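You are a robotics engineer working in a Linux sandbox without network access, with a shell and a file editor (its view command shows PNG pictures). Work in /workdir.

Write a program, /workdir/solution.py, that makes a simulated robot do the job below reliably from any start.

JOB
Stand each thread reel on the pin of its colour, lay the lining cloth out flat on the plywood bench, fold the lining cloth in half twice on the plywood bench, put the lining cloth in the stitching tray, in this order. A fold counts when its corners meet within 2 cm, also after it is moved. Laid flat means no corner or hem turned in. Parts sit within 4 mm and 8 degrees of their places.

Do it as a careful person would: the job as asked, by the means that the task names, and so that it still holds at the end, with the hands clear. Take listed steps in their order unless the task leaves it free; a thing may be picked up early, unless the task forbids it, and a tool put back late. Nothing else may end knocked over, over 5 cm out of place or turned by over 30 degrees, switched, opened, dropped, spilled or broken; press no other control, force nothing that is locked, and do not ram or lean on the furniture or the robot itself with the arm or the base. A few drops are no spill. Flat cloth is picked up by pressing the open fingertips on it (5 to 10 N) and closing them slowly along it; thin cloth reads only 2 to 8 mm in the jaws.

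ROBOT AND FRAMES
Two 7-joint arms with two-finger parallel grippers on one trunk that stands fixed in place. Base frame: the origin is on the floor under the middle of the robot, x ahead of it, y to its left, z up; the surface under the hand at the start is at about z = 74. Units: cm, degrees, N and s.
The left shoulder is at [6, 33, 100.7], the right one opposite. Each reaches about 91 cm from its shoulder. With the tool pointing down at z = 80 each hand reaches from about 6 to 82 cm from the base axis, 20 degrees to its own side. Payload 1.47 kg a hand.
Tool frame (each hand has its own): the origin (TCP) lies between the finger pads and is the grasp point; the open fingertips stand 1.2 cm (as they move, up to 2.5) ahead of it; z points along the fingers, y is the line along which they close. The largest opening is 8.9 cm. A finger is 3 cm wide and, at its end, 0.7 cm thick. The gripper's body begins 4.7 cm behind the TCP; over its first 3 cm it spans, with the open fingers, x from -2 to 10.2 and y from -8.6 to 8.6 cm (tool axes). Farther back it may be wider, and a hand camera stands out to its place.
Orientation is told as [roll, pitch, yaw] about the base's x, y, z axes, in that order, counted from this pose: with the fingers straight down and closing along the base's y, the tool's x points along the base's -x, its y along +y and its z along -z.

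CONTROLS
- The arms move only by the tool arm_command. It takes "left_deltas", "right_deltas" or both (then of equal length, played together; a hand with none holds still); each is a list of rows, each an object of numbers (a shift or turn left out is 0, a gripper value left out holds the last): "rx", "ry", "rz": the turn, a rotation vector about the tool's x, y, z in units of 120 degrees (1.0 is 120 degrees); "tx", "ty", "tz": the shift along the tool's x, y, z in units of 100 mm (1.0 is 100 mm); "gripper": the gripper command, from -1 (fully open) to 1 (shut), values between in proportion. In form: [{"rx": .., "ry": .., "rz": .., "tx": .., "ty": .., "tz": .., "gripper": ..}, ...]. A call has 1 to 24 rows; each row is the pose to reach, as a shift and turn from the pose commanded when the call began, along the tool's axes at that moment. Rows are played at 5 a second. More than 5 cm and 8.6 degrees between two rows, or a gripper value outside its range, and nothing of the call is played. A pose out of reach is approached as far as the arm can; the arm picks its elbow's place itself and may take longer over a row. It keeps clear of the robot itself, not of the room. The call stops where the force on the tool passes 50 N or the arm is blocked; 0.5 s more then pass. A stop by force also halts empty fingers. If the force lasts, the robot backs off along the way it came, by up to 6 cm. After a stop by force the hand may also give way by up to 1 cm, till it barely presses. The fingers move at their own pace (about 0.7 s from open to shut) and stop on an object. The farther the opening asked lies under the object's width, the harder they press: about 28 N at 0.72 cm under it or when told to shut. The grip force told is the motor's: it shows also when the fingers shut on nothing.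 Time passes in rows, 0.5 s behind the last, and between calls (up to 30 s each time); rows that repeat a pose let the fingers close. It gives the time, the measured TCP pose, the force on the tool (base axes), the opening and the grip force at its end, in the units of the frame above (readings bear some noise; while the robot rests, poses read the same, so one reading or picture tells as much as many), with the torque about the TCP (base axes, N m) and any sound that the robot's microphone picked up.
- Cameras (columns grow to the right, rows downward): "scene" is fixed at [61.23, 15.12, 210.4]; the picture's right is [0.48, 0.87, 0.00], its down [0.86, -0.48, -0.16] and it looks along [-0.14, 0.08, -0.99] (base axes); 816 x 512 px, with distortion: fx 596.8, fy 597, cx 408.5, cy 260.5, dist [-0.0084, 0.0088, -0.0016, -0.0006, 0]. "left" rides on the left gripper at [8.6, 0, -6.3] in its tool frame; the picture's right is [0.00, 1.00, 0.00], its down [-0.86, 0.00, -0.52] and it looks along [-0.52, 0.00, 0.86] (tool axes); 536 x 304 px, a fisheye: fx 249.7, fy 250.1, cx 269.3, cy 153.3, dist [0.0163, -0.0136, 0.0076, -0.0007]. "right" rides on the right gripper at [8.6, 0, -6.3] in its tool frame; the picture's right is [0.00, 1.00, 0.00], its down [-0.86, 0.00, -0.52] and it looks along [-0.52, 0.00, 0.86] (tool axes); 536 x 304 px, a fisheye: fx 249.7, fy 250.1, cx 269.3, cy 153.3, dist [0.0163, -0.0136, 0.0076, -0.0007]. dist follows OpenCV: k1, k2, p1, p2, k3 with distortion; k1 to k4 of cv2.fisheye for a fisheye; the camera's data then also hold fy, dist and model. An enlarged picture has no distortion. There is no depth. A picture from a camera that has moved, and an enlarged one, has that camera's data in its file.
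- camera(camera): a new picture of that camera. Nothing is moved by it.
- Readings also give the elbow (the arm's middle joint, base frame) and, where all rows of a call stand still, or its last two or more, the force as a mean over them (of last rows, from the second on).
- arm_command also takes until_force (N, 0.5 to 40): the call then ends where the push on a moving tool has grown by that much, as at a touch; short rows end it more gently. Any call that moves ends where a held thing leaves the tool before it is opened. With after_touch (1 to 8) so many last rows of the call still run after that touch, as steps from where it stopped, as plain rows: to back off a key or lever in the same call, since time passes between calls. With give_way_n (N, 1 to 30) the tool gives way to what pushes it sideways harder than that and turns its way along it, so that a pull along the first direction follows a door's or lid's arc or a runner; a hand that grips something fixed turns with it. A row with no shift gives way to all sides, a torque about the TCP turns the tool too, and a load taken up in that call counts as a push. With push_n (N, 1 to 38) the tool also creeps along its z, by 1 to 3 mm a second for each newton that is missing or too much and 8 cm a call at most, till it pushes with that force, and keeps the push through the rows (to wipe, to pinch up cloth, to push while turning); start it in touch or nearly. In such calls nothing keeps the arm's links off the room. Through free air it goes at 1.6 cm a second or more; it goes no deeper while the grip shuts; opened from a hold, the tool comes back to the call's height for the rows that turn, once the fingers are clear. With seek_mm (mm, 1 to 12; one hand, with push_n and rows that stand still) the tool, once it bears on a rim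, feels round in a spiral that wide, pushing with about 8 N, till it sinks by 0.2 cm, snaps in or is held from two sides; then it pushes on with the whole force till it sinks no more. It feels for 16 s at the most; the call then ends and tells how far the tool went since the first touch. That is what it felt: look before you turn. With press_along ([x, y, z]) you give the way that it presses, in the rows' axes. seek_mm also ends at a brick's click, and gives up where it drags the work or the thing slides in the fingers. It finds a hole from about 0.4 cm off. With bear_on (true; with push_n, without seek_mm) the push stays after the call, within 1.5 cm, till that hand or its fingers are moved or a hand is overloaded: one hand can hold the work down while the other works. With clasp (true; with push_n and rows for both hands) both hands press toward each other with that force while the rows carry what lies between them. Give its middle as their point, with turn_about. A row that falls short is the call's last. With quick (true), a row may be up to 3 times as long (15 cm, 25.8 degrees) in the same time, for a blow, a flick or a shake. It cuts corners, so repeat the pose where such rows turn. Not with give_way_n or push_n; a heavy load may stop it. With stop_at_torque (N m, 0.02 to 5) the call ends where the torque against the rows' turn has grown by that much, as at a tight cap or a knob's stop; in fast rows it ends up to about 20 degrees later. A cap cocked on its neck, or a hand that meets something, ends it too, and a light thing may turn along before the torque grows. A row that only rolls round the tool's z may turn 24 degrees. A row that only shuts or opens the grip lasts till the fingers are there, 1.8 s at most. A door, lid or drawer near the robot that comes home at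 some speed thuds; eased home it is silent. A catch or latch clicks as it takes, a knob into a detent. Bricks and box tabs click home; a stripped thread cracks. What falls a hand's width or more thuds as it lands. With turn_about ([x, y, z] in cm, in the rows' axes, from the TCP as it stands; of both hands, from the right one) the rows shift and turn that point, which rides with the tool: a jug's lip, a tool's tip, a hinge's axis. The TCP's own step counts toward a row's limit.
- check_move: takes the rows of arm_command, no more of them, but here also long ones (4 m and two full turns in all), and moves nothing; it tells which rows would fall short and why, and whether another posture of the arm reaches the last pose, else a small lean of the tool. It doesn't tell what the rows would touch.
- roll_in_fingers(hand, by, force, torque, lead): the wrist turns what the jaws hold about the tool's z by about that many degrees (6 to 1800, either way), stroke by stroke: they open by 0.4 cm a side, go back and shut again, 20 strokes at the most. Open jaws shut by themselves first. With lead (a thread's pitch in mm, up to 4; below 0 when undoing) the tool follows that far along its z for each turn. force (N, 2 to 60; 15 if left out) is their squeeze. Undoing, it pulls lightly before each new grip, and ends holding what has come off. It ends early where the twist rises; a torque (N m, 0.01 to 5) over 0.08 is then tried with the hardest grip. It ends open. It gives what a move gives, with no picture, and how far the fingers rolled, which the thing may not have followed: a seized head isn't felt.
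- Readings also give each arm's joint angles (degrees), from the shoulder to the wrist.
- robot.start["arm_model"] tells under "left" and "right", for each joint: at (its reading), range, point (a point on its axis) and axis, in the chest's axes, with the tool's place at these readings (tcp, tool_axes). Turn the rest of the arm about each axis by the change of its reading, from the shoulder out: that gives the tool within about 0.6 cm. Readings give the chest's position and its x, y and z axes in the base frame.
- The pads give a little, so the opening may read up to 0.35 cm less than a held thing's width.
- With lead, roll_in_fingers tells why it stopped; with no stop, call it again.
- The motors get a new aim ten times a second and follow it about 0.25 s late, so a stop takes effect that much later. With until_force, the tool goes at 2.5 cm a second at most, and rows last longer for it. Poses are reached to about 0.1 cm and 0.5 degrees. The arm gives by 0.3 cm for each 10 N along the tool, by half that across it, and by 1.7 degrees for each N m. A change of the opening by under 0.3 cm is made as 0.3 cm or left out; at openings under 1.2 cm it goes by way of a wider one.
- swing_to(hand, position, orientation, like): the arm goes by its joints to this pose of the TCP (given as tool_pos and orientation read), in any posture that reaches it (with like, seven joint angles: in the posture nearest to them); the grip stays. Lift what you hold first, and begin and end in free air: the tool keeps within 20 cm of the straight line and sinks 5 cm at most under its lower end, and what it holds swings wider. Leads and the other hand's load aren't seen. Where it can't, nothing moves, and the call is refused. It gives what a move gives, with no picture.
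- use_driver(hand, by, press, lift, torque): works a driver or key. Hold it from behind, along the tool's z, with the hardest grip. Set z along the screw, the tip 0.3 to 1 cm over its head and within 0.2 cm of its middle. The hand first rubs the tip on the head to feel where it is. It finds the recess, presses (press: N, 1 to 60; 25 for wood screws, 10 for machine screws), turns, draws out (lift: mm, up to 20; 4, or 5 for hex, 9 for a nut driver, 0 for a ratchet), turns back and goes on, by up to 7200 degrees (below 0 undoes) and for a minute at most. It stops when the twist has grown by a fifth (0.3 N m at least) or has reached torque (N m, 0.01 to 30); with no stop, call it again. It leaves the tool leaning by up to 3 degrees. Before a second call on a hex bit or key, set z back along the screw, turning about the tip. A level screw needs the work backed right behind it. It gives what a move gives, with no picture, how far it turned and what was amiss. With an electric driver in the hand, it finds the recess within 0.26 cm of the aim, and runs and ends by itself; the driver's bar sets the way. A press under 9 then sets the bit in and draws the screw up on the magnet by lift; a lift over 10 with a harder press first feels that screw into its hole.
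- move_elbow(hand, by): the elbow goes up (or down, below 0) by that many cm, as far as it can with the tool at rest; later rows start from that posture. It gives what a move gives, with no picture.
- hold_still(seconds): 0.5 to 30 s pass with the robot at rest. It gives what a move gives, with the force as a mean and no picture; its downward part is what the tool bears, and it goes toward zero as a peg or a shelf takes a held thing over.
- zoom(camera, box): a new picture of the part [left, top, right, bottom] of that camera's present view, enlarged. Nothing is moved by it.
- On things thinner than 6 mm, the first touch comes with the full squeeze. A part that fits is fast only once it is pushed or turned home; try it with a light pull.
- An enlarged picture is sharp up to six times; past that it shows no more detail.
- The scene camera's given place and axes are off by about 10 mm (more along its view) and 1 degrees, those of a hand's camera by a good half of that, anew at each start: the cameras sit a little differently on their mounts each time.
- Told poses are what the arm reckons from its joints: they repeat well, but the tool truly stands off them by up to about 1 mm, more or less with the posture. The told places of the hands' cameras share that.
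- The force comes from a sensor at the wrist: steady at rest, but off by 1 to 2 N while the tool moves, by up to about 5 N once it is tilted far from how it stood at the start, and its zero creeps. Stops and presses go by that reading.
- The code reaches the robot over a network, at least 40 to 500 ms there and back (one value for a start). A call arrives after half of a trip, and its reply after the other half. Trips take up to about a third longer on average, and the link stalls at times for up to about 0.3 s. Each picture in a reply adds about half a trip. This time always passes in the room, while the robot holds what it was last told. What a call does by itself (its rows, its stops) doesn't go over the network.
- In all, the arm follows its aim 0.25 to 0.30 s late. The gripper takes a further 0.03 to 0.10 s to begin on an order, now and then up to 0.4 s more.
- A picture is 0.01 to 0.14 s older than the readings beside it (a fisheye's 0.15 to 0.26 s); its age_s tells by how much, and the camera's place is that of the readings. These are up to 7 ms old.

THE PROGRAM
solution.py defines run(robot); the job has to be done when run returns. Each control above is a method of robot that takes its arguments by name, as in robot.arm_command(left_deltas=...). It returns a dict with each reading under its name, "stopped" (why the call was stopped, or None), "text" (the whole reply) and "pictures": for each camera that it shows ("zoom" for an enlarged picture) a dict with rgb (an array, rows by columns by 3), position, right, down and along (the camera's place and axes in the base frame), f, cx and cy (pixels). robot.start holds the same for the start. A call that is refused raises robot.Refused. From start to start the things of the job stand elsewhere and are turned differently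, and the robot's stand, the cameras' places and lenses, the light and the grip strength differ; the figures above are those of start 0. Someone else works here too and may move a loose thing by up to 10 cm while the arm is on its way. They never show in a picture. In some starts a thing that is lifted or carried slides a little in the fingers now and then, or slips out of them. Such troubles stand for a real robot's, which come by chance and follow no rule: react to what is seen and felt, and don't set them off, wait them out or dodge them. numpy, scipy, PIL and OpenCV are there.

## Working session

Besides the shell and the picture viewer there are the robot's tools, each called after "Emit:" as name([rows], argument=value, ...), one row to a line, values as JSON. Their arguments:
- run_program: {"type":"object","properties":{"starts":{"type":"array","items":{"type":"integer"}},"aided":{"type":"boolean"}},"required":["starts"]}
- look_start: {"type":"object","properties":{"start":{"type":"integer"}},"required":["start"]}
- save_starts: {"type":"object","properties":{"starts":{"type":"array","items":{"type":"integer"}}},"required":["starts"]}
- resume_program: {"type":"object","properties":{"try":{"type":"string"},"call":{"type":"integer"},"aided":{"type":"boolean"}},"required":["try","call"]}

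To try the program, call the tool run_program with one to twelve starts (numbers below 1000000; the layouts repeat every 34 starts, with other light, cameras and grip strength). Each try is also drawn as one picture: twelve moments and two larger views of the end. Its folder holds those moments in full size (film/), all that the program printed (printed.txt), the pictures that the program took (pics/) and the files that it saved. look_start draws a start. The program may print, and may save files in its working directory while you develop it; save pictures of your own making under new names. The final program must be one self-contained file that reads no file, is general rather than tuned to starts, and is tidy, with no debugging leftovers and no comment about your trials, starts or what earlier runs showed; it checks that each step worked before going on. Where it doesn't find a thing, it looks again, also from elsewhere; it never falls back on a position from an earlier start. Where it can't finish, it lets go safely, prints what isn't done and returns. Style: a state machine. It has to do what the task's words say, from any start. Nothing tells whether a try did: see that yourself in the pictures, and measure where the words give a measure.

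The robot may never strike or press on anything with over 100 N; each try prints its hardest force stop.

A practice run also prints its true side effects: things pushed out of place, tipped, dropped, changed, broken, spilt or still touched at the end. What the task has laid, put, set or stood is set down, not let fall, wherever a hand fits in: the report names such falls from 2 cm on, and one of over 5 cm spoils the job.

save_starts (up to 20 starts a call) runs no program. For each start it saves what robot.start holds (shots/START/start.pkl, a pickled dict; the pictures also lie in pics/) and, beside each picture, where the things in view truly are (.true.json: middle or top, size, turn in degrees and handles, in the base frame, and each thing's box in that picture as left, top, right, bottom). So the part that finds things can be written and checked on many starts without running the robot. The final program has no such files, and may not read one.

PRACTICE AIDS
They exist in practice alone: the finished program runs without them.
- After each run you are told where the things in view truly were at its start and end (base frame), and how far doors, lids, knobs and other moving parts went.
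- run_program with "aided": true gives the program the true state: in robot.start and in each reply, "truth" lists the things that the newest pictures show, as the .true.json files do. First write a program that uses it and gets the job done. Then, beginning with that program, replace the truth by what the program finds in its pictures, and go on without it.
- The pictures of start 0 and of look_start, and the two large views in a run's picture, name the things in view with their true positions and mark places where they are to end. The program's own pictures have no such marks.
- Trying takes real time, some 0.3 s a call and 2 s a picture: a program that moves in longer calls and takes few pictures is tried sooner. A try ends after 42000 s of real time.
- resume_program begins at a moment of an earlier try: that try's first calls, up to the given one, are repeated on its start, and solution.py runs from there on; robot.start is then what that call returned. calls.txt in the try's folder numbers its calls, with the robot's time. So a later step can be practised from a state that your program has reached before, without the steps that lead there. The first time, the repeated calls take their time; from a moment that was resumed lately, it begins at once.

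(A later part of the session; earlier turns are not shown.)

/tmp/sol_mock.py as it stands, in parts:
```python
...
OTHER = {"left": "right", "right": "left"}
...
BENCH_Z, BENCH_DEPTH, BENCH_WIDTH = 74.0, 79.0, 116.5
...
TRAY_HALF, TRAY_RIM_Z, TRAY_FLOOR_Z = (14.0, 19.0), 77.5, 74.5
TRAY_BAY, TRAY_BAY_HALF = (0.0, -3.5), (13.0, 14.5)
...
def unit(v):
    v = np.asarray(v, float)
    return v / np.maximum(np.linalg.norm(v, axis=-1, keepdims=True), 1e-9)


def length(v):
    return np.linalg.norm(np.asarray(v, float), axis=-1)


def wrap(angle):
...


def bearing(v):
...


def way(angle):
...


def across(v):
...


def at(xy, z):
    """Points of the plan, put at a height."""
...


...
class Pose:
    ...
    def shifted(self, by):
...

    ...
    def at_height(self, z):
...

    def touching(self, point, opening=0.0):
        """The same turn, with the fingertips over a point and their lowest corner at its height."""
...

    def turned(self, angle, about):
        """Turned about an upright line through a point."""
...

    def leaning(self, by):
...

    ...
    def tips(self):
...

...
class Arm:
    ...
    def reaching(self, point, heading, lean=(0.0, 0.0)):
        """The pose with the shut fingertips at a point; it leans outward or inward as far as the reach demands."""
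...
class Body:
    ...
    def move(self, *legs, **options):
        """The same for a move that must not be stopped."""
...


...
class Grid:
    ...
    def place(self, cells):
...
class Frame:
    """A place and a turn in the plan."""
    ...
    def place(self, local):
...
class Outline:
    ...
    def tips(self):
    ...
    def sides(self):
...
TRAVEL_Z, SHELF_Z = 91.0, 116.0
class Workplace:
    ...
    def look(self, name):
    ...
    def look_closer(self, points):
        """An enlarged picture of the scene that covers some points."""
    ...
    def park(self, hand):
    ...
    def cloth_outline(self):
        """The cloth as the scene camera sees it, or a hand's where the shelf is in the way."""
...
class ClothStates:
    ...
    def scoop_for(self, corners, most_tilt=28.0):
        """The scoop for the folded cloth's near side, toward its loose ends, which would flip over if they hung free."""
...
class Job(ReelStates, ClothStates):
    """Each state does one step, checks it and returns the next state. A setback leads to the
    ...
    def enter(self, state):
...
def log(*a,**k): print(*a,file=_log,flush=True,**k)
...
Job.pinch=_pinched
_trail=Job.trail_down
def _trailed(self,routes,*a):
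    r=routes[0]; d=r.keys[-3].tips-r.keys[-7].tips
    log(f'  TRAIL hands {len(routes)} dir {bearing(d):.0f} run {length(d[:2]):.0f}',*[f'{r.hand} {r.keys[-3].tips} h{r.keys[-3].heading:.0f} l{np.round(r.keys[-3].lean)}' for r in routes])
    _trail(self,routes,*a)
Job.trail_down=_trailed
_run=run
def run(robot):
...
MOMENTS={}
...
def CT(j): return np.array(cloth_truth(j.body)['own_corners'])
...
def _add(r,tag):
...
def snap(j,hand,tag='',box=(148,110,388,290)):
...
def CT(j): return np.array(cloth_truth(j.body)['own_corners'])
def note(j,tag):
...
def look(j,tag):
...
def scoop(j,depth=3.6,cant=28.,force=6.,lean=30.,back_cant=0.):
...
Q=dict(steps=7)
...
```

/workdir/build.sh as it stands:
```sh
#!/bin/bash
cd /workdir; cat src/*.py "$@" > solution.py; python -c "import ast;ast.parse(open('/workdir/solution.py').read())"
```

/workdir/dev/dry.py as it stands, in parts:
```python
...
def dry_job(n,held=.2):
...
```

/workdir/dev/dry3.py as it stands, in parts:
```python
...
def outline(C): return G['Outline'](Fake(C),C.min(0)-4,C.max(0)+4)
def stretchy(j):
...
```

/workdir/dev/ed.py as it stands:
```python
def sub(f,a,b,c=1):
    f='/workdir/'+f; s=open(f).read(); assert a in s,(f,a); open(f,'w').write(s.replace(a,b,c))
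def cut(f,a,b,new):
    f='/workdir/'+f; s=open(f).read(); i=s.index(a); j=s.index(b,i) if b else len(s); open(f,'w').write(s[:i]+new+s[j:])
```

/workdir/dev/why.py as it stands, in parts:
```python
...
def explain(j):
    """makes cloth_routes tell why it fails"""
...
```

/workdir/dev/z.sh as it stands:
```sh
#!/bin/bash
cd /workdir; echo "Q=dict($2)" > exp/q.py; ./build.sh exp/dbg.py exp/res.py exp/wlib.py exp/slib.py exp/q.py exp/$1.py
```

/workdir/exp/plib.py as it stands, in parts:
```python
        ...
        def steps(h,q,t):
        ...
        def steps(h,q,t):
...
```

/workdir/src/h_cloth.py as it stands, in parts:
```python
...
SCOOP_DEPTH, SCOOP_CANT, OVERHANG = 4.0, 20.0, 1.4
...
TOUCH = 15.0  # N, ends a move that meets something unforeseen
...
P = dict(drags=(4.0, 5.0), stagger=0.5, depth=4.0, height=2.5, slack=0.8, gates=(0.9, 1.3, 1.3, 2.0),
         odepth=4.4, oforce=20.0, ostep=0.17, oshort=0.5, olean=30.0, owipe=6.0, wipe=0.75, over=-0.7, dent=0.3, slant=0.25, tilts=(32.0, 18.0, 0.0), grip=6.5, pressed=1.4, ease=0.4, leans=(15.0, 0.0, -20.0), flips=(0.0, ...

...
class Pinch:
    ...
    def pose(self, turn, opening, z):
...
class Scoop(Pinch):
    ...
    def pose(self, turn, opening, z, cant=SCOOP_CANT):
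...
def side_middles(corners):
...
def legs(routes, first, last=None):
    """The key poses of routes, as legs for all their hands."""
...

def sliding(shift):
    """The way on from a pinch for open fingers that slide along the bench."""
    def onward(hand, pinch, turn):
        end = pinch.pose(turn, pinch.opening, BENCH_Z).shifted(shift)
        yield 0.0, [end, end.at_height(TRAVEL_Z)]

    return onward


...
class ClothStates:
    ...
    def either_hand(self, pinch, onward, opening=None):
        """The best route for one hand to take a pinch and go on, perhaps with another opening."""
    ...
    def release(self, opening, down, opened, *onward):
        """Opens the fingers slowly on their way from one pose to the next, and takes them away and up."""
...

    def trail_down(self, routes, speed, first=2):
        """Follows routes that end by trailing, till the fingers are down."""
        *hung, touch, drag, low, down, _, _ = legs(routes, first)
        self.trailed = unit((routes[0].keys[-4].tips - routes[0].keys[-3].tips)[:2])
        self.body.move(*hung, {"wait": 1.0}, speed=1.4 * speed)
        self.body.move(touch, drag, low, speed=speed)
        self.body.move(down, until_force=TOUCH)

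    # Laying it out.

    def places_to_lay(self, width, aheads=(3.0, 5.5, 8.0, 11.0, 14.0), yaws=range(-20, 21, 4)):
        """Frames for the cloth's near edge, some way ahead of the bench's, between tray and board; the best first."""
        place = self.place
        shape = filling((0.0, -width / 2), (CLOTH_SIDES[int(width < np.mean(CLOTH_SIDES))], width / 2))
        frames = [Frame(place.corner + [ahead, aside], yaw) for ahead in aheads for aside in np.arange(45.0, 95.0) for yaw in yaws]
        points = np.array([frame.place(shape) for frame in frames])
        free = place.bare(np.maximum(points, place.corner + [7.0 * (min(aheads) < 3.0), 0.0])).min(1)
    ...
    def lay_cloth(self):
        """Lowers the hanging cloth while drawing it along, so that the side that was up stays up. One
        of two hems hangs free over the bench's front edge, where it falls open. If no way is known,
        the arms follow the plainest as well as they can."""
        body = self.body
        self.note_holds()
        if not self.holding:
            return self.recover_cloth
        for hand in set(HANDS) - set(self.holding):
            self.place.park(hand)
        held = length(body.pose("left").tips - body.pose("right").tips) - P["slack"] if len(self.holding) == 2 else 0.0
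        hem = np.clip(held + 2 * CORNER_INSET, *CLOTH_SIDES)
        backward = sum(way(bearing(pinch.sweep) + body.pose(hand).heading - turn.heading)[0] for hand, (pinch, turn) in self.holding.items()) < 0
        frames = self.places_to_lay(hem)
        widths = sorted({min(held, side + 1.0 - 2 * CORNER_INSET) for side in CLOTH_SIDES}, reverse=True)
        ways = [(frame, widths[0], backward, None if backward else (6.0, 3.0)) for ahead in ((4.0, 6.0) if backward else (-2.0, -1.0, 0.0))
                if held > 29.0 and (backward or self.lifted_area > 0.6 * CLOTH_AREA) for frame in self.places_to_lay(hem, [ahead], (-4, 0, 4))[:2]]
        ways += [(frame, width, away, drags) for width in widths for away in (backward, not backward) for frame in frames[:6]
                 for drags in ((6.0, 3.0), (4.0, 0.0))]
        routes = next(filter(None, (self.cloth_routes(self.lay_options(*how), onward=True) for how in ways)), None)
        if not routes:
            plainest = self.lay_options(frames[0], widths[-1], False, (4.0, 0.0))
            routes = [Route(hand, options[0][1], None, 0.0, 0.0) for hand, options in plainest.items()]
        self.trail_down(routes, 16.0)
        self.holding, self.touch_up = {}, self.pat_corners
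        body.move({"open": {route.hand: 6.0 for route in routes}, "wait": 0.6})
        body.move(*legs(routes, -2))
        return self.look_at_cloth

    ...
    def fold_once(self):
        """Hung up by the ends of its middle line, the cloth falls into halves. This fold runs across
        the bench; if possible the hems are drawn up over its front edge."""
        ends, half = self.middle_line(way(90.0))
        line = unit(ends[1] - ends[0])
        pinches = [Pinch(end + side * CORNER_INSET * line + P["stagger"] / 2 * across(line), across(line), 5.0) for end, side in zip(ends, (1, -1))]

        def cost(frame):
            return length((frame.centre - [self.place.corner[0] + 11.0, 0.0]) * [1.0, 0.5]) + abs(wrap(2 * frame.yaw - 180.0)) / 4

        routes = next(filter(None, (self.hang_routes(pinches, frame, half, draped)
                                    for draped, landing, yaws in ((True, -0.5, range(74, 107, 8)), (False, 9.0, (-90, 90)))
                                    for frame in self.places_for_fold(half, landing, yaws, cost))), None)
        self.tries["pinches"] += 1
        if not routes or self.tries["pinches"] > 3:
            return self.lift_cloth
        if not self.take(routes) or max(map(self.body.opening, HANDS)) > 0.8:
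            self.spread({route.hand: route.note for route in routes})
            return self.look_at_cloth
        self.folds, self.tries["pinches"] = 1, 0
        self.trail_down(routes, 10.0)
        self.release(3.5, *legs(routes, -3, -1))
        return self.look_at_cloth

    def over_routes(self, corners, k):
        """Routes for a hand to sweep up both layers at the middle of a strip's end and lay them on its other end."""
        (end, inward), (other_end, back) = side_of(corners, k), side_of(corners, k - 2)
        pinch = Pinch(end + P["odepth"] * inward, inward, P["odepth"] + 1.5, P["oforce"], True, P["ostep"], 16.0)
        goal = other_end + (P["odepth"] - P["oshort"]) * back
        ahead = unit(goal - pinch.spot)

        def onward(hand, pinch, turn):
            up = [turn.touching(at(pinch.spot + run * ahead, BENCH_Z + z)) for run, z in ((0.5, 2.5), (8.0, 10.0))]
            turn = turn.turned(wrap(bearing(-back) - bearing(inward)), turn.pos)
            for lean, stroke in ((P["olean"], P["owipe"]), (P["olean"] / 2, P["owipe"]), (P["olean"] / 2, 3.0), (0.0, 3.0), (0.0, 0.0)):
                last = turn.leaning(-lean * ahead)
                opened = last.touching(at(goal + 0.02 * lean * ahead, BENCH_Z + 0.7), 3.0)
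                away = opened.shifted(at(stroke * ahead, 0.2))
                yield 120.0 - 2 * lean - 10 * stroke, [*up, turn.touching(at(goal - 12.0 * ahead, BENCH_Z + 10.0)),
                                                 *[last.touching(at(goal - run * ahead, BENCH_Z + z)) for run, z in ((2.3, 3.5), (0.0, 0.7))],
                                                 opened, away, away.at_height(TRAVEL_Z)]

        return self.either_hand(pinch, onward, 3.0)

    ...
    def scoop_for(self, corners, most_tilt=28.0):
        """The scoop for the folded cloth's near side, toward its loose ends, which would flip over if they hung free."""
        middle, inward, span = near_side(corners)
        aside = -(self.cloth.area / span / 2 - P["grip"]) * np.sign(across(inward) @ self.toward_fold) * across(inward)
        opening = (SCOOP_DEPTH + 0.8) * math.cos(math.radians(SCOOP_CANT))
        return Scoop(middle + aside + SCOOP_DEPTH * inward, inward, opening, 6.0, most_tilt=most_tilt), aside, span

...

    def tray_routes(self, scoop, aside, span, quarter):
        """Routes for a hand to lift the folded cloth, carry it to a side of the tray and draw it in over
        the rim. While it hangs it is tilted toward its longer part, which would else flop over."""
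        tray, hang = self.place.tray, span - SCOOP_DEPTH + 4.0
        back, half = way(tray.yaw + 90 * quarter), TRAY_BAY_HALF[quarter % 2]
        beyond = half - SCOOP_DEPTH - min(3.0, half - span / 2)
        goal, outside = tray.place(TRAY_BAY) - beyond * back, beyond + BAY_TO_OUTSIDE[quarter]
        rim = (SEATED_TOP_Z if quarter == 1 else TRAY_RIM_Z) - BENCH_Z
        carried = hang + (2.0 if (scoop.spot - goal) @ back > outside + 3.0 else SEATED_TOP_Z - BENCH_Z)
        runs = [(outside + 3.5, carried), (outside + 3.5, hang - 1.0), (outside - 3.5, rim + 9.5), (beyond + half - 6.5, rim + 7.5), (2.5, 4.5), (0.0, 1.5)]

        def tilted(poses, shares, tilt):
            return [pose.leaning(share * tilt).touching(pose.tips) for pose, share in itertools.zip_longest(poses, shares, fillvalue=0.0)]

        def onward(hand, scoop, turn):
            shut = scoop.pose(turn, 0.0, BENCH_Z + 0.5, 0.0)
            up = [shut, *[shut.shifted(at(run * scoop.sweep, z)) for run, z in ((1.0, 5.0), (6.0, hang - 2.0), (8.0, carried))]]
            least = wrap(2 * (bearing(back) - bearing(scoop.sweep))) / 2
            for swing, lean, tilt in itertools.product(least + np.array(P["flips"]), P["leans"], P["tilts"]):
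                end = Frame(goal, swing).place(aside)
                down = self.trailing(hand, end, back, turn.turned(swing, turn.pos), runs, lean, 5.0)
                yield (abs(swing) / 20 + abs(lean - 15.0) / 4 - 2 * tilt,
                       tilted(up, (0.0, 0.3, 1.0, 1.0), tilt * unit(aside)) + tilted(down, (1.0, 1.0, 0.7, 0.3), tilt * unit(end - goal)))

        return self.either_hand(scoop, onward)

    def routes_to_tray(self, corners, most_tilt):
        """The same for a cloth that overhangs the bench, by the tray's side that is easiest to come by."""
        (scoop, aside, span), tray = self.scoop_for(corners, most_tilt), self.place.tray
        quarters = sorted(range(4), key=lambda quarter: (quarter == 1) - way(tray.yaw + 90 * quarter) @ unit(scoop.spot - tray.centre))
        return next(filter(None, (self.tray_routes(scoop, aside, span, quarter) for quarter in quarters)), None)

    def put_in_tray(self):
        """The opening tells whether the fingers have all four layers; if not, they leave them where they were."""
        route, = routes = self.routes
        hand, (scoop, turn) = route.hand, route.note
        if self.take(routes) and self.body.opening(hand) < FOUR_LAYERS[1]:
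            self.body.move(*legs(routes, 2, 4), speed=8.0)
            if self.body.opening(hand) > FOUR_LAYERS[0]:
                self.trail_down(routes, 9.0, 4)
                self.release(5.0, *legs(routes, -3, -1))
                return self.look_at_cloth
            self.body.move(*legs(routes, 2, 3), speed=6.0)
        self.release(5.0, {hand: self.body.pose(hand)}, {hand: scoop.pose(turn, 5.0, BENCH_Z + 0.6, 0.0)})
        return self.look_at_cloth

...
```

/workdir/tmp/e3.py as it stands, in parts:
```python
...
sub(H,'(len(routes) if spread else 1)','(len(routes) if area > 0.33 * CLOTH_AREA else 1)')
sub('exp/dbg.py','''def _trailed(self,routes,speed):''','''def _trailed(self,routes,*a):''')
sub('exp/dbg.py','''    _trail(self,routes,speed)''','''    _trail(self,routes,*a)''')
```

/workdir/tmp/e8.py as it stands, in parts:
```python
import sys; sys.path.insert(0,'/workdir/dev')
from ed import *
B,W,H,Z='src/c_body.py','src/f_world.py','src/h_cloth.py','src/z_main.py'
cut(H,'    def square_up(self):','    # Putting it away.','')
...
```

```bash
cd /workdir && sed -n 1,112p src/b_arm.py; grep -n "def reaching" -A22 src/b_arm.py; grep -n "def blocks" -B2 -A40 src/f_world.py; sed -n 1,72p src/a_head.py | grep -n "TRAY\|BAY\|TRAVEL"; cat dev/moment.py; tail -22 runs/084_start9/calls.txt | cut -c1-100
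```

```text
# ---------------------------------------------------------------- arm model

# The stretched right arm, seen from its shoulder; the left one is its mirror image.
JOINT_POINTS = np.array([[0, 0, 0], [0, 0, 0], [0, 0, 29.3], [5.25, 0, 29.3],
                         [-2.5, 0, 63.55], [-2.5, 0, 63.55], [-10.1, 0, 73.25]])
TCP_POINT = np.array([-10.1, 0, 88.25])
JOINT_LOW = np.array([-168, -62, -80, 22, -168, -88, -168])
JOINT_HIGH = np.array([168, 112, 80, 172, 168, 170, 168])
# Balls that cover the links: link, middle, radius.
ARM_BALLS = np.array([
    [0, 0, 0, -14, 6.5], [0, 0, 0, -6, 6.5], [1, 0, 6, 0, 7], [1, 0, 5, 9, 6], [1, 0, 0, 17, 6], [2, 2, 1, 24, 6], [2, 5.25, 2, 29.3, 6],
    [3, 5.25, -7, 29.3, 6], [3, 1, -7, 34, 5.5], [3, -2.5, -4, 38, 5.5], [3, -2.5, 0, 42, 5.5],
    [4, -2.5, 0, 48, 5], [4, -2.5, -3.5, 54, 4], [4, -2.5, -6, 59, 4], [4, -2.5, -5, 63.55, 5],
    [5, -2.5, 0, 63.55, 5], [5, -2.5, 5, 63.55, 5], [5, -10.1, 4, 63.55, 5], [5, -10.1, 0, 64.5, 5],
    [5, -10.1, 0, 70, 5]])
UPPER_ARM = 10  # so many of them reach to just past the elbow
# Balls that cover the gripper and its camera, in the tool's frame.
HAND_BALLS = np.array([
    [0, 0, -13, 4.2], [0, 2.6, -9.5, 3], [0, -2.6, -9.5, 3], [0, 0, -6.7, 2.2],
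    [5.5, 0, -12, 1.8], [8.8, 0, -10, 1.8], [9.0, 1.0, -7.0, 2.2], [9.0, -1.0, -7.0, 2.2], [-4, 0, -13, 3.2]])
# The same for a finger: x, out from its pad, back from its tip, radius.
FINGER_BALLS = np.array([
    [1.05, 0.35, 0.5, 0.55], [-1.05, 0.35, 0.5, 0.55], [0, 0.35, 0.5, 0.55],
    [0.9, 0.6, 1.9, 0.75], [-0.9, 0.6, 1.9, 0.75], [0.7, 0.9, 3.4, 1.0], [-0.7, 0.9, 3.4, 1.0],
    [0, 1.3, 4.9, 1.5], [0.9, 2.6, 6.2, 1.6], [-0.9, 2.6, 6.2, 1.6]])


@dataclass(frozen=True)
class Pose:
    """A tool pose. heading: the bearing of the camera's side with the fingers down.
    lean: the way in which the fingers are then tipped, as long as the angle in degrees."""
    pos: np.ndarray
    heading: float
    lean: tuple = (0.0, 0.0)

    @cached_property
    def axes(self):
        c, s = way(self.heading)
        upright = np.array([[c, s, 0.0], [s, -c, 0.0], [0.0, 0.0, -1.0]])
        return turning([self.lean[1], -self.lean[0], 0.0]) @ upright

    @staticmethod
    def tilted(pos, heading, tilt=0.0):
        return Pose(np.asarray(pos, float), heading, tuple(tilt * way(heading)))

    @staticmethod
    def from_axes(pos, axes):
        lean = unit(axes[:2, 2]) * math.degrees(math.acos(np.clip(-axes[2, 2], -1, 1)))
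        return Pose(np.asarray(pos, float), bearing(axes[:, 0] @ turning([lean[1], -lean[0], 0.0])), tuple(lean))

    def to(self, pos):
        return replace(self, pos=np.asarray(pos, float))

    def shifted(self, by):
        by = np.asarray(by, float)
        return self.to(self.pos + (by if len(by) == 3 else at(by, 0.0)))

    def raised(self, by):
        return self.shifted(by * UP)

    def at_height(self, z):
        return self.to(at(self.pos, z))

    def touching(self, point, opening=0.0):
        """The same turn, with the fingertips over a point and their lowest corner at its height."""
        x, y, z = self.axes.T
        return self.to(point + (1.5 * abs(x[2]) + (opening / 2 + 0.7) * abs(y[2])) * UP - tip_ahead(opening) * z)

    def turned(self, angle, about):
        """Turned about an upright line through a point."""
        turn = turning(angle * UP)
        return Pose(about + turn @ (self.pos - about), self.heading + angle, tuple(turn[:2, :2] @ self.lean))

    def leaning(self, by):
        return replace(self, lean=tuple(np.add(self.lean, by)))

    @property
    def tips(self):
        return self.pos + tip_ahead(0.0) * self.axes[:, 2]

    def is_near(self, other):
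        return length(self.pos - other.pos) < 1.0 and np.abs(self.axes - other.axes).max() < 0.2

    def blend(self, other, t):
        lean = np.array(self.lean) * (1 - t) + np.array(other.lean) * t
        return Pose(self.pos * (1 - t) + other.pos * t,
                    self.heading * (1 - t) + other.heading * t, tuple(lean))


def tip_ahead(opening):
    """How far the fingertips stand ahead of the TCP; they swing on links of 5.5 cm."""
    return np.sqrt(5.5 ** 2 - (np.asarray(opening) / 2 - 0.9) ** 2) - 3.0


class Arm:
    """Kinematics of one arm, for many postures (rows of joint angles) at once."""

    def __init__(self, hand, chest):
        self.side = SIDE[hand]
        self.shoulder = np.asarray(chest) + [6.0, 33.0 * self.side, 0.0]

    def outward(self, pos):
        return bearing(np.asarray(pos)[:2] - self.shoulder[:2])

    def unwound(self, pose, roll=0.0):
        """The same pose, with its heading within half a turn of where a roll of the wrist points."""
        near = self.outward(pose.pos) + self.side * roll
        return replace(pose, heading=near + wrap(pose.heading - near))

    def links(self, joints):
163:    def reaching(self, point, heading, lean=(0.0, 0.0)):
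164-        """The pose with the shut fingertips at a point; it leans outward or inward as far as the reach demands."""
165-        for more in sorted(range(-60, 91, 6), key=abs):
166-            pose = Pose(point, heading, lean).leaning(more * way(self.outward(point))).touching(point)
167-            radius, height = self.wrist(pose.pos[None], pose.axes[None])[2:]
168-            if radius[0] > 23.0 and np.hypot(radius, height)[0] < 62.0:
169-                break
170-        return pose
171-
172-    def solve(self, poses, swivel=0.0):
173-        """Elbow-up postures for poses, and which of them are reached within the joints' ranges."""
174-        pos = np.array([p.pos for p in poses])
175-        axes = np.array([p.axes for p in poses])
176-        out, tilt, radius, height = self.wrist(pos, axes)
177-        span = np.clip(np.hypot(radius, height), 12.0, 63.5)
178-        upper, fore = 29.77, 35.12
179-        shoulder = np.degrees(np.arctan2(radius, height)
180-                              - np.arccos((upper ** 2 + span ** 2 - fore ** 2) / (2 * upper * span))) - 10.2
181-        elbow = 202.9 - np.degrees(np.arccos((upper ** 2 + fore ** 2 - span ** 2) / (2 * upper * fore)))
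182-        facing = np.degrees(np.arctan2(out[:, 1], out[:, 0]))
183-        roll = wrap(np.array([p.heading for p in poses]) - facing)
184-        zero = np.zeros(len(poses))
185-        joints = np.column_stack([-self.side * facing, shoulder, zero, elbow, zero,
56-                block((-67.0, 0.0), (50.0, 200.0))]
57-
58:    def blocks(self, but=None):
59-        """All that the hands must keep off, but for one reel."""
60-        blocks = self.furniture() + self.heap
61-        blocks += [block(top, top=top[2], rounding=REEL_RADIUS) for top in self.reel_tops(but)]
62-        blocks += [block(pin, top=PIN_TOP_Z, rounding=0.3) for pin in self.tray.place(PINS)] + self.board_blocks()
63-        x, y = np.subtract(TRAY_HALF, 0.5)
64-        for middle, half in (((x, 0), (0, y)), ((-x, 0), (0, y)), ((0, -y), (x, 0)), ((0, y), (x, 0))):
65-            blocks.append(block(self.tray.place(middle), half, TRAY_RIM_Z, yaw=self.tray.yaw, rounding=0.5))
66-        return blocks + [block(self.pin("white"), (x, 3.4), DISC_Z, yaw=self.tray.yaw)]
67-
68-    def board_blocks(self):
69-        board = self.board
70-        return [block(board.centre, BOARD_HALF, BENCH_Z + BOARD_THICKNESS, yaw=board.yaw)] if board else []
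71-
72-    def bare(self, points):
73-        """How far points of the bench are from its front edge, the tray and the board."""
74-        blocks = [block(self.tray.centre, TRAY_HALF, yaw=self.tray.yaw, rounding=0.5), *self.board_blocks()]
75-        return np.minimum(gaps(at(points, BENCH_Z / 2), blocks), points[..., 0] - self.corner[0])
76-
77-    def in_tray(self, points):
78-        return (np.abs(self.tray.local(points) - TRAY_BAY) < np.add(TRAY_BAY_HALF, 0.5)).all()
79-
80-    def overall(self, height=86.0):
81-        """The furniture, and a layer over the whole bench that covers whatever may be on it."""
82-        return self.furniture() + [block(np.mean(self.bounds, 0), (BENCH_DEPTH / 2, BENCH_WIDTH / 2), height)]
83-
84-    def go(self, route):
85-        self.body.travel(route, self.overall())
86-
87-    def view(self, name, picture):
88-        body = self.body
89-        arms = [body.arm[h].balls(body.joints(h)[None], body.opening(h)) for h in HANDS]
90-        return View(self.cameras[name], picture, [ball for middles, radii in arms for ball in zip(middles[0], radii)])
91-
92-    def look(self, name):
93-        return self.view(name, self.body.call("camera", camera=name)["pictures"][name])
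94-
95-    def look_closer(self, points):
96-        """An enlarged picture of the scene that covers some points."""
97-        whole = self.first_views[0]
98-        pixels = whole.pixels(points, anywhere=True).reshape(-1, 2)
24:TRAY_HALF, TRAY_RIM_Z, TRAY_FLOOR_Z = (14.0, 19.0), 77.5, 74.5
25:TRAY_BAY, TRAY_BAY_HALF = (0.0, -3.5), (13.0, 14.5)
26:BAY_TO_OUTSIDE = (14.0, 22.5, 14.0, 15.5)  # the second is over the pins
"""moment.py NNN_startS call : adds a moment to exp/res.py"""
import sys,json
run,n=sys.argv[1],int(sys.argv[2]); D='/workdir/runs/'+run
M=json.load(open(D+'/calib.json')); J=[json.loads(l) for l in open(D+'/joints.jsonl')]
M['t']=[j['time_s'] for j in J if j['n']<=n and 'time_s' in j][-1]
s=open('/workdir/exp/res.py').read(); open('/workdir/exp/res.py','w').write(s.replace('class _Proxy:',f"MOMENTS['{run}:{n}']={M}\nclass _Proxy:",1)); print(M['t'])
163 395.1 s arm_command
164 397.0 s arm_command
165 400.0 s swing_to
166 400.4 s camera
167 401.3 s zoom
168 401.9 s zoom
169 406.9 s swing_to
170 408.2 s arm_command
171 411.3 s arm_command
172 413.0 s arm_command
173 424.3 s arm_command
174 426.3 s arm_command
175 432.1 s arm_command
176 434.4 s arm_command
177 438.4 s arm_command
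178 441.1 s arm_command
179 443.4 s arm_command
180 445.8 s arm_command
181 448.2 s swing_to
182 448.6 s camera
183 449.4 s zoom
184 450.0 s zoom
```

```bash
cd /workdir && cp -r src old/src_084 && cat > /tmp/e.py <<'E'
import sys,re; sys.path.insert(0,'/workdir/dev')
from ed import *
f='src/h_cloth.py'
sub(f,'''def sliding(shift):''','''def endings(turn, goal, ahead):
    """Yields the costs and poses of ways to set a held hem down at a goal. At best the tool leans,
    and its rear finger then strokes the hem down, which might else fall backward."""
    for lean, stroke in ((30.0, 6.0), (30.0, 3.5), (15.0, 6.0), (15.0, 3.0), (0.0, 3.0), (0.0, 0.0)):
        last = turn.leaning(-lean * ahead)
        opened = last.touching(goal + at(0.02 * lean * ahead, 0.0), 3.0)
        away = opened.shifted(at(stroke * ahead, 0.2))
        yield 120.0 - 2 * lean - 10 * stroke, [last.touching(goal + at(-2.3 * ahead, 2.8)), last.touching(goal), opened, away, away.at_height(TRAVEL_Z)]


def sliding(shift):''')
cut(f,'''            for lean, stroke in ((P["olean"]''','''        return self.either_hand(pinch, onward, 3.0)''','''            for cost, last in endings(turn, at(goal, BENCH_Z + 0.7), ahead):
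                yield cost, [*up, turn.touching(at(goal - 12.0 * ahead, BENCH_Z + 10.0)), *last]

''')
cut(f,'    def trail_down(','    # Laying it out.','''    def trail_down(self, steps, speed):
        """Goes through the legs by which a hanging cloth is trailed out, till the fingers are down."""
        *hung, touch, drag, low, down = steps
        self.body.move(*hung, {"wait": 1.0}, speed=1.4 * speed)
        self.body.move(touch, drag, low, speed=speed)
        self.body.move(down, until_force=TOUCH)
        return unit(sum(low[hand].tips - down[hand].tips for hand in down)[:2])

''')
sub(f,'self.trail_down(routes, 16.0)','self.trailed = self.trail_down(legs(routes, 2, -2), 16.0)')
sub(f,'self.trail_down(routes, 10.0)','self.trailed = self.trail_down(legs(routes, 2, -2), 10.0)')
sub(f,'''                self.trail_down(routes, 9.0, 4)
                self.release(5.0, *legs(routes, -3, -1))
''','''                self.trail_down(legs(routes, 4, -3), 9.0)
                self.release(3.0, *legs(routes, -4, -1))
''')
sub(f,'''"""The scoop for the folded cloth's near side, toward its loose ends, which would flip over if they hung free."""''','''"""The scoop for the folded cloth's near side, at the loose corners, which it keeps together."""''')
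cut(f,'    def tray_routes(','    def routes_to_tray(','''    def tray_routes(self, scoop, aside, span, quarter):
        """Routes for a hand to lift the folded cloth, carry it to the tray and draw it in over the rim, so that it
        ends at one side of the bay. On the way the tool is tilted and turned, so that it hangs by its diagonal."""
        tray = self.place.tray
        back = way(tray.yaw + 90 * quarter)
        goal = tray.place(TRAY_BAY) + (TRAY_BAY_HALF[quarter % 2] - 2.5 - span + SCOOP_DEPTH) * back
        hang = np.hypot(span - SCOOP_DEPTH + 1.0, 2 * length(aside) + P["grip"])

        def hanging(hand, turn, point, aside, inward, tilt, stops):
            diagonal = unit((span / 2 - 2.5) * inward - aside)
            turns = [turn.leaning(share * tilt * unit(aside)).turned(share * tilt * np.sign(across(inward) @ diagonal), turn.pos) for *_, share in stops]
            return [self.body.arm[hand].reaching(at(point + run * diagonal, BENCH_Z + z), turn.heading, turn.lean) for (run, z, _), turn in zip(stops, turns)]

        def onward(hand, scoop, turn):
            shut = scoop.pose(turn, 0.0, BENCH_Z + 0.5, 0.0)
            least = wrap(2 * (bearing(back) - bearing(scoop.sweep))) / 2
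            for swing, tilt in itertools.product(least + np.array(P["flips"]), P["tilts"]):
                end, last = Frame(goal, swing).place(aside), turn.turned(swing, turn.pos)
                up = hanging(hand, turn, shut.tips[:2], aside, scoop.sweep, tilt, ((1.0, 5.0, 0.3), (9.0, hang - 7.0, 1.0), (12.0, hang + 7.0, 1.0)))
                down = hanging(hand, last, end, end - goal, back, tilt, ((hang + 9.0, hang + 7.0, 1.0), (hang + 9.0, hang + 2.0, 1.0),
                                                                        (hang - 1.0, hang - 2.0, 1.0), (hang / 2 - 1.0, hang / 2 + 0.5, 0.8)))
                for cost, poses in endings(last, at(end, TRAY_FLOOR_Z + 0.5), -back):
                    yield cost / 2 + abs(swing) / 20 - 2 * tilt + P["flipcost"] * (way(bearing(scoop.sweep) + swing) @ back), [shut, *up, *down, *poses]

        return self.either_hand(scoop, onward)

''')
sub(f,'olean=30.0, owipe=6.0, wipe=0.75, ','flipcost=0.0, ')
sub(f,'tilts=(32.0, 18.0, 0.0), grip=6.5','tilts=(45.0, 30.0, 15.0), grip=2.4')
sub(f,' leans=(15.0, 0.0, -20.0),','')
cut('exp/dbg.py','_trail=Job.trail_down','_run=run','''_trail=Job.trail_down
def _trailed(self,steps,*a):
    h=next(iter(steps[0])); d=steps[-1][h].tips-steps[-5][h].tips
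    log(f'  TRAIL hands {len(steps[0])} dir {bearing(d):.0f} run {length(d[:2]):.0f}',*[f'{h} {p.tips} h{p.heading:.0f} l{np.round(p.lean)} hung h{steps[-5][h].heading:.0f} l{np.round(steps[-5][h].lean)}' for h,p in steps[-1].items()])
    return _trail(self,steps,*a)
Job.trail_down=_trailed
''')
sub('exp/res.py','class _Proxy:',"MOMENTS['084_start9:165']={**MOMENTS['074_start9:122'],'t':400.}\nclass _Proxy:")
E
python /tmp/e.py && cat > exp/u3.py <<'E'
def _td(self,steps,speed):
    *hung,touch,drag,low,down=steps; b=self.body; h=next(iter(down)); o=OTHER[h]
    log('NOTE route',h,*[f'{s[h].tips} h{s[h].heading:.0f} l{np.round(s[h].lean)}' for s in steps])
    def sn(tag):
        note(self,tag); p=b.pose(h).tips; _add(self.place.look_closer(p+np.array([[x,y,z] for x in(-13,13) for y in(-13,13) for z in(0,-12)])).picture['rgb'],tag); snap(self,h,tag,(68,0,468,300))
    b.move(*hung,{'wait':1.},speed=1.4*speed); sn('hung')
    b.move(touch,drag,speed=speed); sn('drag')
    b.move(low,speed=speed); b.move(down,until_force=TOUCH); sn('down')
Job.trail_down=_td
def experiment(name,j):
    P['gates']=(1.,2.,3.,3.); P.update(Q); P.update(Q.get(name,{}))
    j.cloth=j.place.cloth_outline(); j.folds=2; j.trailed=way(180.)
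    C=CT(j)[:,:2].mean(0); M=side_middles(j.cloth.corners); k=int(np.argmax(j.cloth.sides[:2]+j.cloth.sides[2:])); d=unit(M[k]-M[k+2]); j.toward_fold=d*np.sign(d@(M.mean(0)-C))
    nxt=look(j,'start')
    if Q.get('pat'): j.enter(j.pat_ends); nxt=look(j,'pat')
    for n in range(Q.get('steps',9)):
        if nxt is None or nxt==j.lift_cloth: break
        tag=nxt.__name__; nxt=j.enter(nxt)
        if nxt==j.look_at_cloth: nxt=look(j,tag)
E
cat dev/dry12.py; ./build.sh exp/dbg.py; cp solution.py /tmp/sol_mock.py; cd dev; time SOL=/tmp/sol_mock.py python dry12.py 9 2>&1 | tail -8 | cut -c1-400
```

```text
"""folds, push and tray on the kinematic mock"""
from why import *
def rect(c,yaw,w,d): return G['Frame'](np.array(c),yaw).place([(0,-w/2),(d,-w/2),(d,w/2),(0,w/2)])
if __name__=='__main__':
  for n in map(int,sys.argv[1:]):
    m,j,p,C0=dry_job(n,.3); C=C0[:,:2]; out=[n,f'{p.corner[0]:.0f}']; t0=time.process_time(); stretchy(j); T=[0]
    if os.environ.get('WIDE'): C=rect(j.places_to_lay(43)[0].centre,j.places_to_lay(43)[0].yaw,43,37.1)
    def lap(): t=time.process_time(); d=t-max(T[0],t0); T[0]=t; return f'({d:.0f}s)'
    tk=j.take; taken=[]; j.take=lambda r:(taken.append(r),tk(r))[1]
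    sl=j.slide; j.slide=lambda r:(taken.append(r),sl(r))[1]
    hr=j.hang_routes; H=[]; j.hang_routes=lambda *a:(H.append(a),hr(*a))[1]
    def info(): r=taken[-1][0]; return f'{r.hand[0]} l{length(r.note[1].lean):.0f} room{r.room:.1f}'
    try:
        j.cloth=outline(C); park(p); ap=j.approach; A=[]; j.approach=lambda r:(A.append(r),ap(r))[1]; j.pat_corners(); out.append('pat'+''.join(r[0].hand[0] for r in A)+lap()); park(p)
        if j.fold_once()!=j.look_at_cloth: raise G['Setback']('NOFOLD')
        _,fr,half,draped=H[-1]; S=fr.place(G['rectangle'](-half,half))
        out.append(f'f1{"D" if draped else ""} n{len(H)} {fr.centre.round()}/{fr.yaw:.0f} free{p.bare(fr.place(G["filling"](-half,half))).min():.0f}'+lap())
        for first in (0,1):
          try:
            j.cloth=outline(S); park(p); j.tries['pinches']=first; j.tries['pushes']=0
            if j.fold_again()!=j.look_at_cloth: raise G['Setback']('NOF2')
            s=fr.local(taken[-1][0].note[0].spot)[0]; r=taken[-1][0]; out.append(f'f2 {s:.0f} '+info()+f' L{length(r.keys[-2].lean):.0f} s{length(r.keys[-2].pos-r.keys[-3].pos):.0f}')
            C=fr.place(G['rectangle']((-half[0],-half[1]),(0,half[1])) if s>0 else G['rectangle']((0,-half[1]),half))
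            j.toward_fold=-taken[-1][0].note[0].sweep; j.holding={}; j.cloth=outline(C); park(p); j.cloth=outline(C); park(p)
            while (nx:=j.push_to_edge())==j.look_at_cloth:
                r=taken[-1][0]; d=(r.keys[2].pos-r.keys[1].pos)[:2]; d=d-1.0*G['unit'](d); C=C+d; out.append(f'p{d.round()}o{r.note[0].opening:.0f}')
                j.cloth=outline(C); park(p)
            if nx!=j.put_in_tray: raise G['Setback'](f'NOPUSH {C.mean(0).round()}')
            j.put_in_tray()
            r=taken[-1][0]; out.append('D '+info()+f' T{length(r.keys[5].lean):.0f} sw{r.keys[-1].heading-r.keys[1].heading:.0f}'+lap())
          except G['Setback'] as e: out.append(repr(e)); j.holding={}
    except G['Setback'] as e: out.append(repr(e))
    print(*out,sep=' | ',flush=True)
9 | 25 | patlrll(2s) | f1D n1 [38.  0.]/90 free3(1s) | f2 -14 l l0 room1.2 L30 s6 | p[ -4. -16.]o8 | D r l0 room0.2 T15 sw-74(4s) | f2 14 l l0 room0.8 L15 s6 | p[-4. 16.]o8 | D r l7 room2.2 T37 sw-254(5s)
real	0m13.551s
user	0m12.569s
sys	0m0.963s
```

```bash
cd /workdir && sed -n 185,224p src/b_arm.py; cat dev/why.py | head -60
```

```text
        joints = np.column_stack([-self.side * facing, shoulder, zero, elbow, zero,
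                                  180 - np.degrees(tilt) - shoulder - elbow, self.side * roll])
        for _ in range(14):
            joints, miss = self.step_toward(joints, pos, axes, swivel)
        return joints, (miss < 0.1) & self.in_range(joints)

    def follow(self, joints, paths):
        """The postures by which the arm follows paths (equally long lists of poses) from first
        postures, and which of the paths it can keep to."""
        postures, kept = [joints], np.ones(len(joints), bool)
        for poses in zip(*paths):
            pos, axes = np.array([p.pos for p in poses]), np.array([p.axes for p in poses])
            for _ in range(5):
                joints, miss = self.step_toward(joints, pos, axes)
            postures.append(joints)
            kept &= (miss < 0.2) & self.in_range(joints)
        return np.stack(postures, 1), kept

    @staticmethod
    def in_range(joints):
        """Within the joints' ranges, and away from where shoulder or wrist lose a freedom."""
        sines, cosines = np.sin(np.radians(joints)) ** 2, np.cos(np.radians(joints)) ** 2
        return (((joints > JOINT_LOW) & (joints < JOINT_HIGH)).all(-1)
                & (sines[..., 1] + cosines[..., 2] > 0.25) & (sines[..., 5] + cosines[..., 4] > 0.15))

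    def balls(self, joints, opening):
        """Middles and radii of the balls that cover arm, hand and fingers, in that order."""
        turns, places = self.links(joints)
        link = ARM_BALLS[:, 0].astype(int)
        offsets = ARM_BALLS[:, 1:4] * [1.0, -self.side, 1.0] - JOINT_POINTS[link]
        middles = places[:, link] + (turns[:, link] @ offsets[..., None])[..., 0]
        hand, radii = hand_balls(*self.tool(turns, places), opening)
        return np.concatenate([middles, hand], 1), np.concatenate([ARM_BALLS[:, 4], radii])


def hand_balls(pos, axes, opening):
    x, out, back, radius = FINGER_BALLS.T
    fingers = [np.column_stack([x, s * (opening / 2 + out), tip_ahead(opening) - back, radius]) for s in (1, -1)]
    balls = np.vstack([HAND_BALLS, *fingers])
    return pos[:, None] + balls[:, :3] @ axes.transpose(0, 2, 1), balls[:, 3]
from dry3 import *
def explain(j):
    """makes cloth_routes tell why it fails"""
    body=j.body; cr=j.cloth_routes
    def routes(options,**how):
        R=cr(options,**how); s=[]
        if not all(options.values()): print('    no grip',[h for h,o in options.items() if not o]); return R
        counts=G['leg_counts'](itertools.chain(*options.values())); ends=np.cumsum([0,*counts]); ok={}
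        for h,o in options.items():
            arm=body.arm[h]; first,reached=arm.solve([x[1][0] for x in o]*3,np.repeat(G['SWIVELS'],len(o))); oo=list(itertools.compress(o*3,reached))
            if how.get('onward'): oo=o; first=np.tile(body.joints(h),(len(o),1)); reached=np.ones(len(o),bool)
            post,_=arm.follow(first[reached],[G['between'](x[1],counts) for x in oo])
            pos=np.array([[p.pos for p in [x[1][0]]+G['between'](x[1],counts)] for x in oo])
            tcp=arm.tool(*arm.links(post.reshape(-1,7)))[0].reshape(pos.shape)
            good=(length(tcp-pos)<.3); rng=arm.in_range(post); room=body.room(h,post,5.5,j.place.blocks())
            def far(m): return np.where(m.all(1),ends[-1]+1,np.argmin(m,1))
            f=np.minimum(np.minimum(far(good),far(rng)),far(room>0)); b=f.argmax(); ok[h]=post[f>ends[-1]]
            if f[b]>ends[-1]: s.append(f'{h} ok {len(ok[h])}')
            else: i=f[b]; s.append(f'{h} fails leg {np.searchsorted(ends,i)} at {pos[b,i].round()} reach {good[b,i]:d} range {rng[b,i]:d} {post[b,i].round()} room {room[b,i]:.1f}')
        if not R and all(len(v) for v in ok.values()) and len(ok)==2:
            A=[G['apart'](body.arm['left'].balls(a,5.5),body.arm['right'].balls(b,5.5)) for a in ok['left'][:25] for b in ok['right'][:25]]
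            a=max(A,key=min); s.append(f'apart {a.min():.1f} leg {np.searchsorted(ends,a.argmin())}')
        print('   ',*s,'FOUND' if R else '',sep=' | '); return R
    j.cloth_routes=routes
```

```bash
cd /workdir/dev && cat > dry15.py <<'E'
"""why tray routes fail: start, y of grip corner, direction of loose end"""
from why import *
n=int(sys.argv[1]); y=float(sys.argv[2]); s=float(sys.argv[3])
m,j,p,C0=dry_job(n,.3); stretchy(j); x=p.corner[0]-1.4
C=G['rectangle']((x,min(y,y-s*21.5)),(x+18.6,max(y,y-s*21.5))); j.toward_fold=np.array([0,-s]); j.cloth=outline(C); park(p)
explain(j); P=G['P']; print(p.tray)
scoop,aside,span=j.scoop_for(j.cloth.corners,7.)
for tilt in(45.,30.):
  for q in range(4):
    for flip in(0.,180.,-180.):
        P['tilts']=(tilt,); P['flips']=(flip,); print('tilt',tilt,'q',q,'back',round(G['wrap'](p.tray.yaw+90*q)),'flip',flip); j.tray_routes(scoop,aside,span,q)
E
SOL=/tmp/sol_mock.py python dry15.py 9 4.8 1 2>&1 | grep -v "left" | paste - - | cut -c1-200
```

```text
Frame(centre=array([ 55.5, -36.1]), yaw=106.0)	tilt 45.0 q 0 back 106 flip 0.0
Traceback (most recent call last):	  File "/workdir/dev/dry15.py", line 11, in <module>
  File "solution.py", line 2398, in tray_routes	    return self.either_hand(scoop, onward)
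           ~~~~~~~~~~~~~~~~^^^^^^^^^^^^^^^	  File "solution.py", line 1928, in either_hand
TypeError: explain.<locals>.routes() takes 1 positional argument but 2 were given	
```

```bash
cd /workdir/dev && sed -i 's/def routes(options,\*\*how):/def routes(options,*a,**how):/; s/R=cr(options,\*\*how)/R=cr(options,*a,**how)/; s/room=body.room(h,post,5.5,/room=body.room(h,post,a[0] if a else 5.5,/' why.py && SOL=/tmp/sol_mock.py python dry15.py 9 4.8 1 2>&1 | grep -v "left" | tail -n +2 | paste - - | cut -c1-200
```

```text
tilt 45.0 q 0 back 106 flip 0.0	    | right ok 2 | FOUND
tilt 45.0 q 0 back 106 flip 180.0	    | right fails leg 8 at [ 69. -18. 102.] reach 1 range 1 [  23.   36.  -31.   66.   46.   84. -160.] room -0.6 | 
tilt 45.0 q 0 back 106 flip -180.0	    | right fails leg 6 at [ 67. -14. 108.] reach 1 range 0 [  7.  21.  -1.  78.  33.  72. 176.] room 4.1 | 
tilt 45.0 q 1 back -164 flip 0.0	    | right fails leg 6 at [ 46. -54. 109.] reach 1 range 0 [   2.   17.  -38.   78.    8.  109. -179.] room 4.1 | 
tilt 45.0 q 1 back -164 flip 180.0	    | right fails leg 6 at [ 37. -19. 109.] reach 1 range 0 [  49.   -2.  -12.  101.  -16.  113. -172.] room 4.1 | 
tilt 45.0 q 1 back -164 flip -180.0	    | right ok 4 | FOUND
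tilt 45.0 q 2 back -74 flip 0.0	    | right fails leg 6 at [ 39. -26. 109.] reach 1 range 1 [ 26. -43.  -7. 139. -12.  67.   6.] room -0.2 | 
tilt 45.0 q 2 back -74 flip 180.0	    | right fails leg 6 at [ 70. -37. 108.] reach 1 range 0 [   5.   18.    6.   88.  -51.   65. -169.] room 2.8 | 
tilt 45.0 q 2 back -74 flip -180.0	    | right fails leg 6 at [ 73. -39. 108.] reach 1 range 1 [-16.  27.  33.  81. -68.  72. 128.] room -1.5 | 
tilt 45.0 q 3 back 16 flip 0.0	    | right fails leg 6 at [ 74. -43. 108.] reach 1 range 1 [  15.   29.  -48.   84.   76.   68. -111.] room -1.1 | 
tilt 45.0 q 3 back 16 flip 180.0	    | right fails leg 6 at [ 57. -10. 108.] reach 1 range 0 [  22.   -2.   11.  109.  -32.   55. -175.] room 4.1 | 
tilt 45.0 q 3 back 16 flip -180.0	    | right ok 11 | FOUND
tilt 30.0 q 0 back 106 flip 0.0	    | right ok 2 | FOUND
tilt 30.0 q 0 back 106 flip 180.0	    | right fails leg 8 at [ 66. -22.  99.] reach 1 range 0 [  20.   33.  -23.   69.   24.   86. -169.] room 0.4 | 
tilt 30.0 q 0 back 106 flip -180.0	    | right fails leg 6 at [ 68. -14. 108.] reach 1 range 0 [ 12.  22.  -1.  74.  18.  70. 178.] room 4.1 | 
tilt 30.0 q 1 back -164 flip 0.0	    | right fails leg 6 at [ 46. -55. 109.] reach 1 range 0 [  -2.   21.  -42.   74.   19.  114. -171.] room 4.1 | 
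tilt 30.0 q 1 back -164 flip 180.0	    | right fails leg 6 at [ 36. -19. 109.] reach 1 range 0 [  71.  -24.  -30.  116.  -20.   98. -176.] room 4.1 | 
tilt 30.0 q 1 back -164 flip -180.0	    | right ok 4 | FOUND
tilt 30.0 q 2 back -74 flip 0.0	    | right ok 2 | FOUND
tilt 30.0 q 2 back -74 flip 180.0	    | right fails leg 6 at [ 70. -37. 108.] reach 1 range 0 [   8.   16.   -5.   87.  -29.   57. -176.] room 2.4 | 
tilt 30.0 q 2 back -74 flip -180.0	    | right fails leg 6 at [ 72. -38. 108.] reach 1 range 1 [  5.  19.  -4.  84. -24.  57. 110.] room -0.9 | 
tilt 30.0 q 3 back 16 flip 0.0	    | right fails leg 6 at [ 74. -43. 108.] reach 1 range 1 [  15.   25.  -40.   84.   60.   57. -119.] room -2.2 | 
tilt 30.0 q 3 back 16 flip 180.0	    | right fails leg 6 at [ 55. -10. 109.] reach 1 range 0 [  46.    1.  -17.  101.  -13.   64. -174.] room 4.1 | 
tilt 30.0 q 3 back 16 flip -180.0	    | right ok 13 | FOUND
```

```bash
cd /workdir && cat > /tmp/e.py <<'E'
import sys,re; sys.path.insert(0,'/workdir/dev')
from ed import *
f='src/h_cloth.py'
sub(f,'def tray_routes(self, scoop, aside, span, quarter):','def tray_routes(self, scoop, aside, span, tilt, quarter):')
sub(f,'def hanging(hand, turn, point, aside, inward, tilt, stops):','def hanging(hand, turn, point, aside, inward, stops):')
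sub(f,'for swing, tilt in itertools.product(least + np.array(P["flips"]), P["tilts"]):','for swing in least + np.array(P["flips"]):')
sub(f,'scoop.sweep, tilt, ((1.0','scoop.sweep, ((1.0')
sub(f,'back, tilt, ((hang + 9.0','back, ((hang + 9.0')
sub(f,' - 2 * tilt + P["flipcost"]',' + P["flipcost"]')
sub(f,'(self.tray_routes(scoop, aside, span, quarter) for quarter in quarters)','(self.tray_routes(scoop, aside, span, *how) for how in itertools.product(P["tilts"], quarters))')
E
python /tmp/e.py; dev/z.sh u3 "steps=2,pat=1"
```

```text
(no output)
```

Emit:
resume_program(try="084_start9", call=165, aided=true)

```text
start 9: the program ran to its end; ended at 511 s after 46 calls; force stops 0; side effects: none; picture: runs/085_start9/film.png
truly, at the start (base frame, cm): stitching tray middle [55.5, -36.1, 76.7], turned 106.0 degrees; thread reel middle [40.3, 48.7, 76.8], turned 136.0 degrees; thread reel middle [60.4, 38.8, 76.8], turned 157.0 degrees; thread reel middle [43.8, 34.9, 77.7], turned -94.0 degrees; thread reel middle [50.0, 34.4, 77.7], turned -94.0 degrees; thread reel middle [37.8, 26.0, 76.8], turned 85.0 degrees; lining cloth middle [52.6, 5.1, 76.2], its own corners [[56.8, 11.5, 74.1], [63.7, 3.3, 74.8], [47.3, -6.2, 74.1], [41.2, 14.5, 74.1]], 27% lying open; plywood bench top [64.5, -4.3, 74.0], turned -90.0 degrees; stitching tray top [58.9, -35.1, 74.5], turned 106.0 degrees; reel board middle [43.8, 34.9, 74.4], turned -94.0 degrees
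truly, at the end (base frame, cm): stitching tray middle [55.5, -36.1, 76.7], turned 106.0 degrees; thread reel middle [40.3, 48.7, 76.8], turned 136.0 degrees; thread reel middle [60.4, 38.8, 76.8], turned 157.0 degrees; thread reel middle [43.8, 34.9, 77.7], turned -94.0 degrees; thread reel middle [50.0, 34.4, 77.7], turned -94.0 degrees; thread reel middle [58.0, 45.5, 76.8], turned 111.0 degrees; lining cloth middle [59.6, -34.8, 75.2], its own corners [[70.5, -40.1, 76.2], [71.0, -39.9, 76.2], [71.5, -43.1, 75.1], [71.6, -40.7, 76.4]], 26% lying open; plywood bench top [64.5, -4.3, 74.0], turned -90.0 degrees; stitching tray top [58.9, -35.2, 74.5], turned 106.0 degrees; reel board middle [43.8, 34.9, 74.4], turned -94.0 degrees
```

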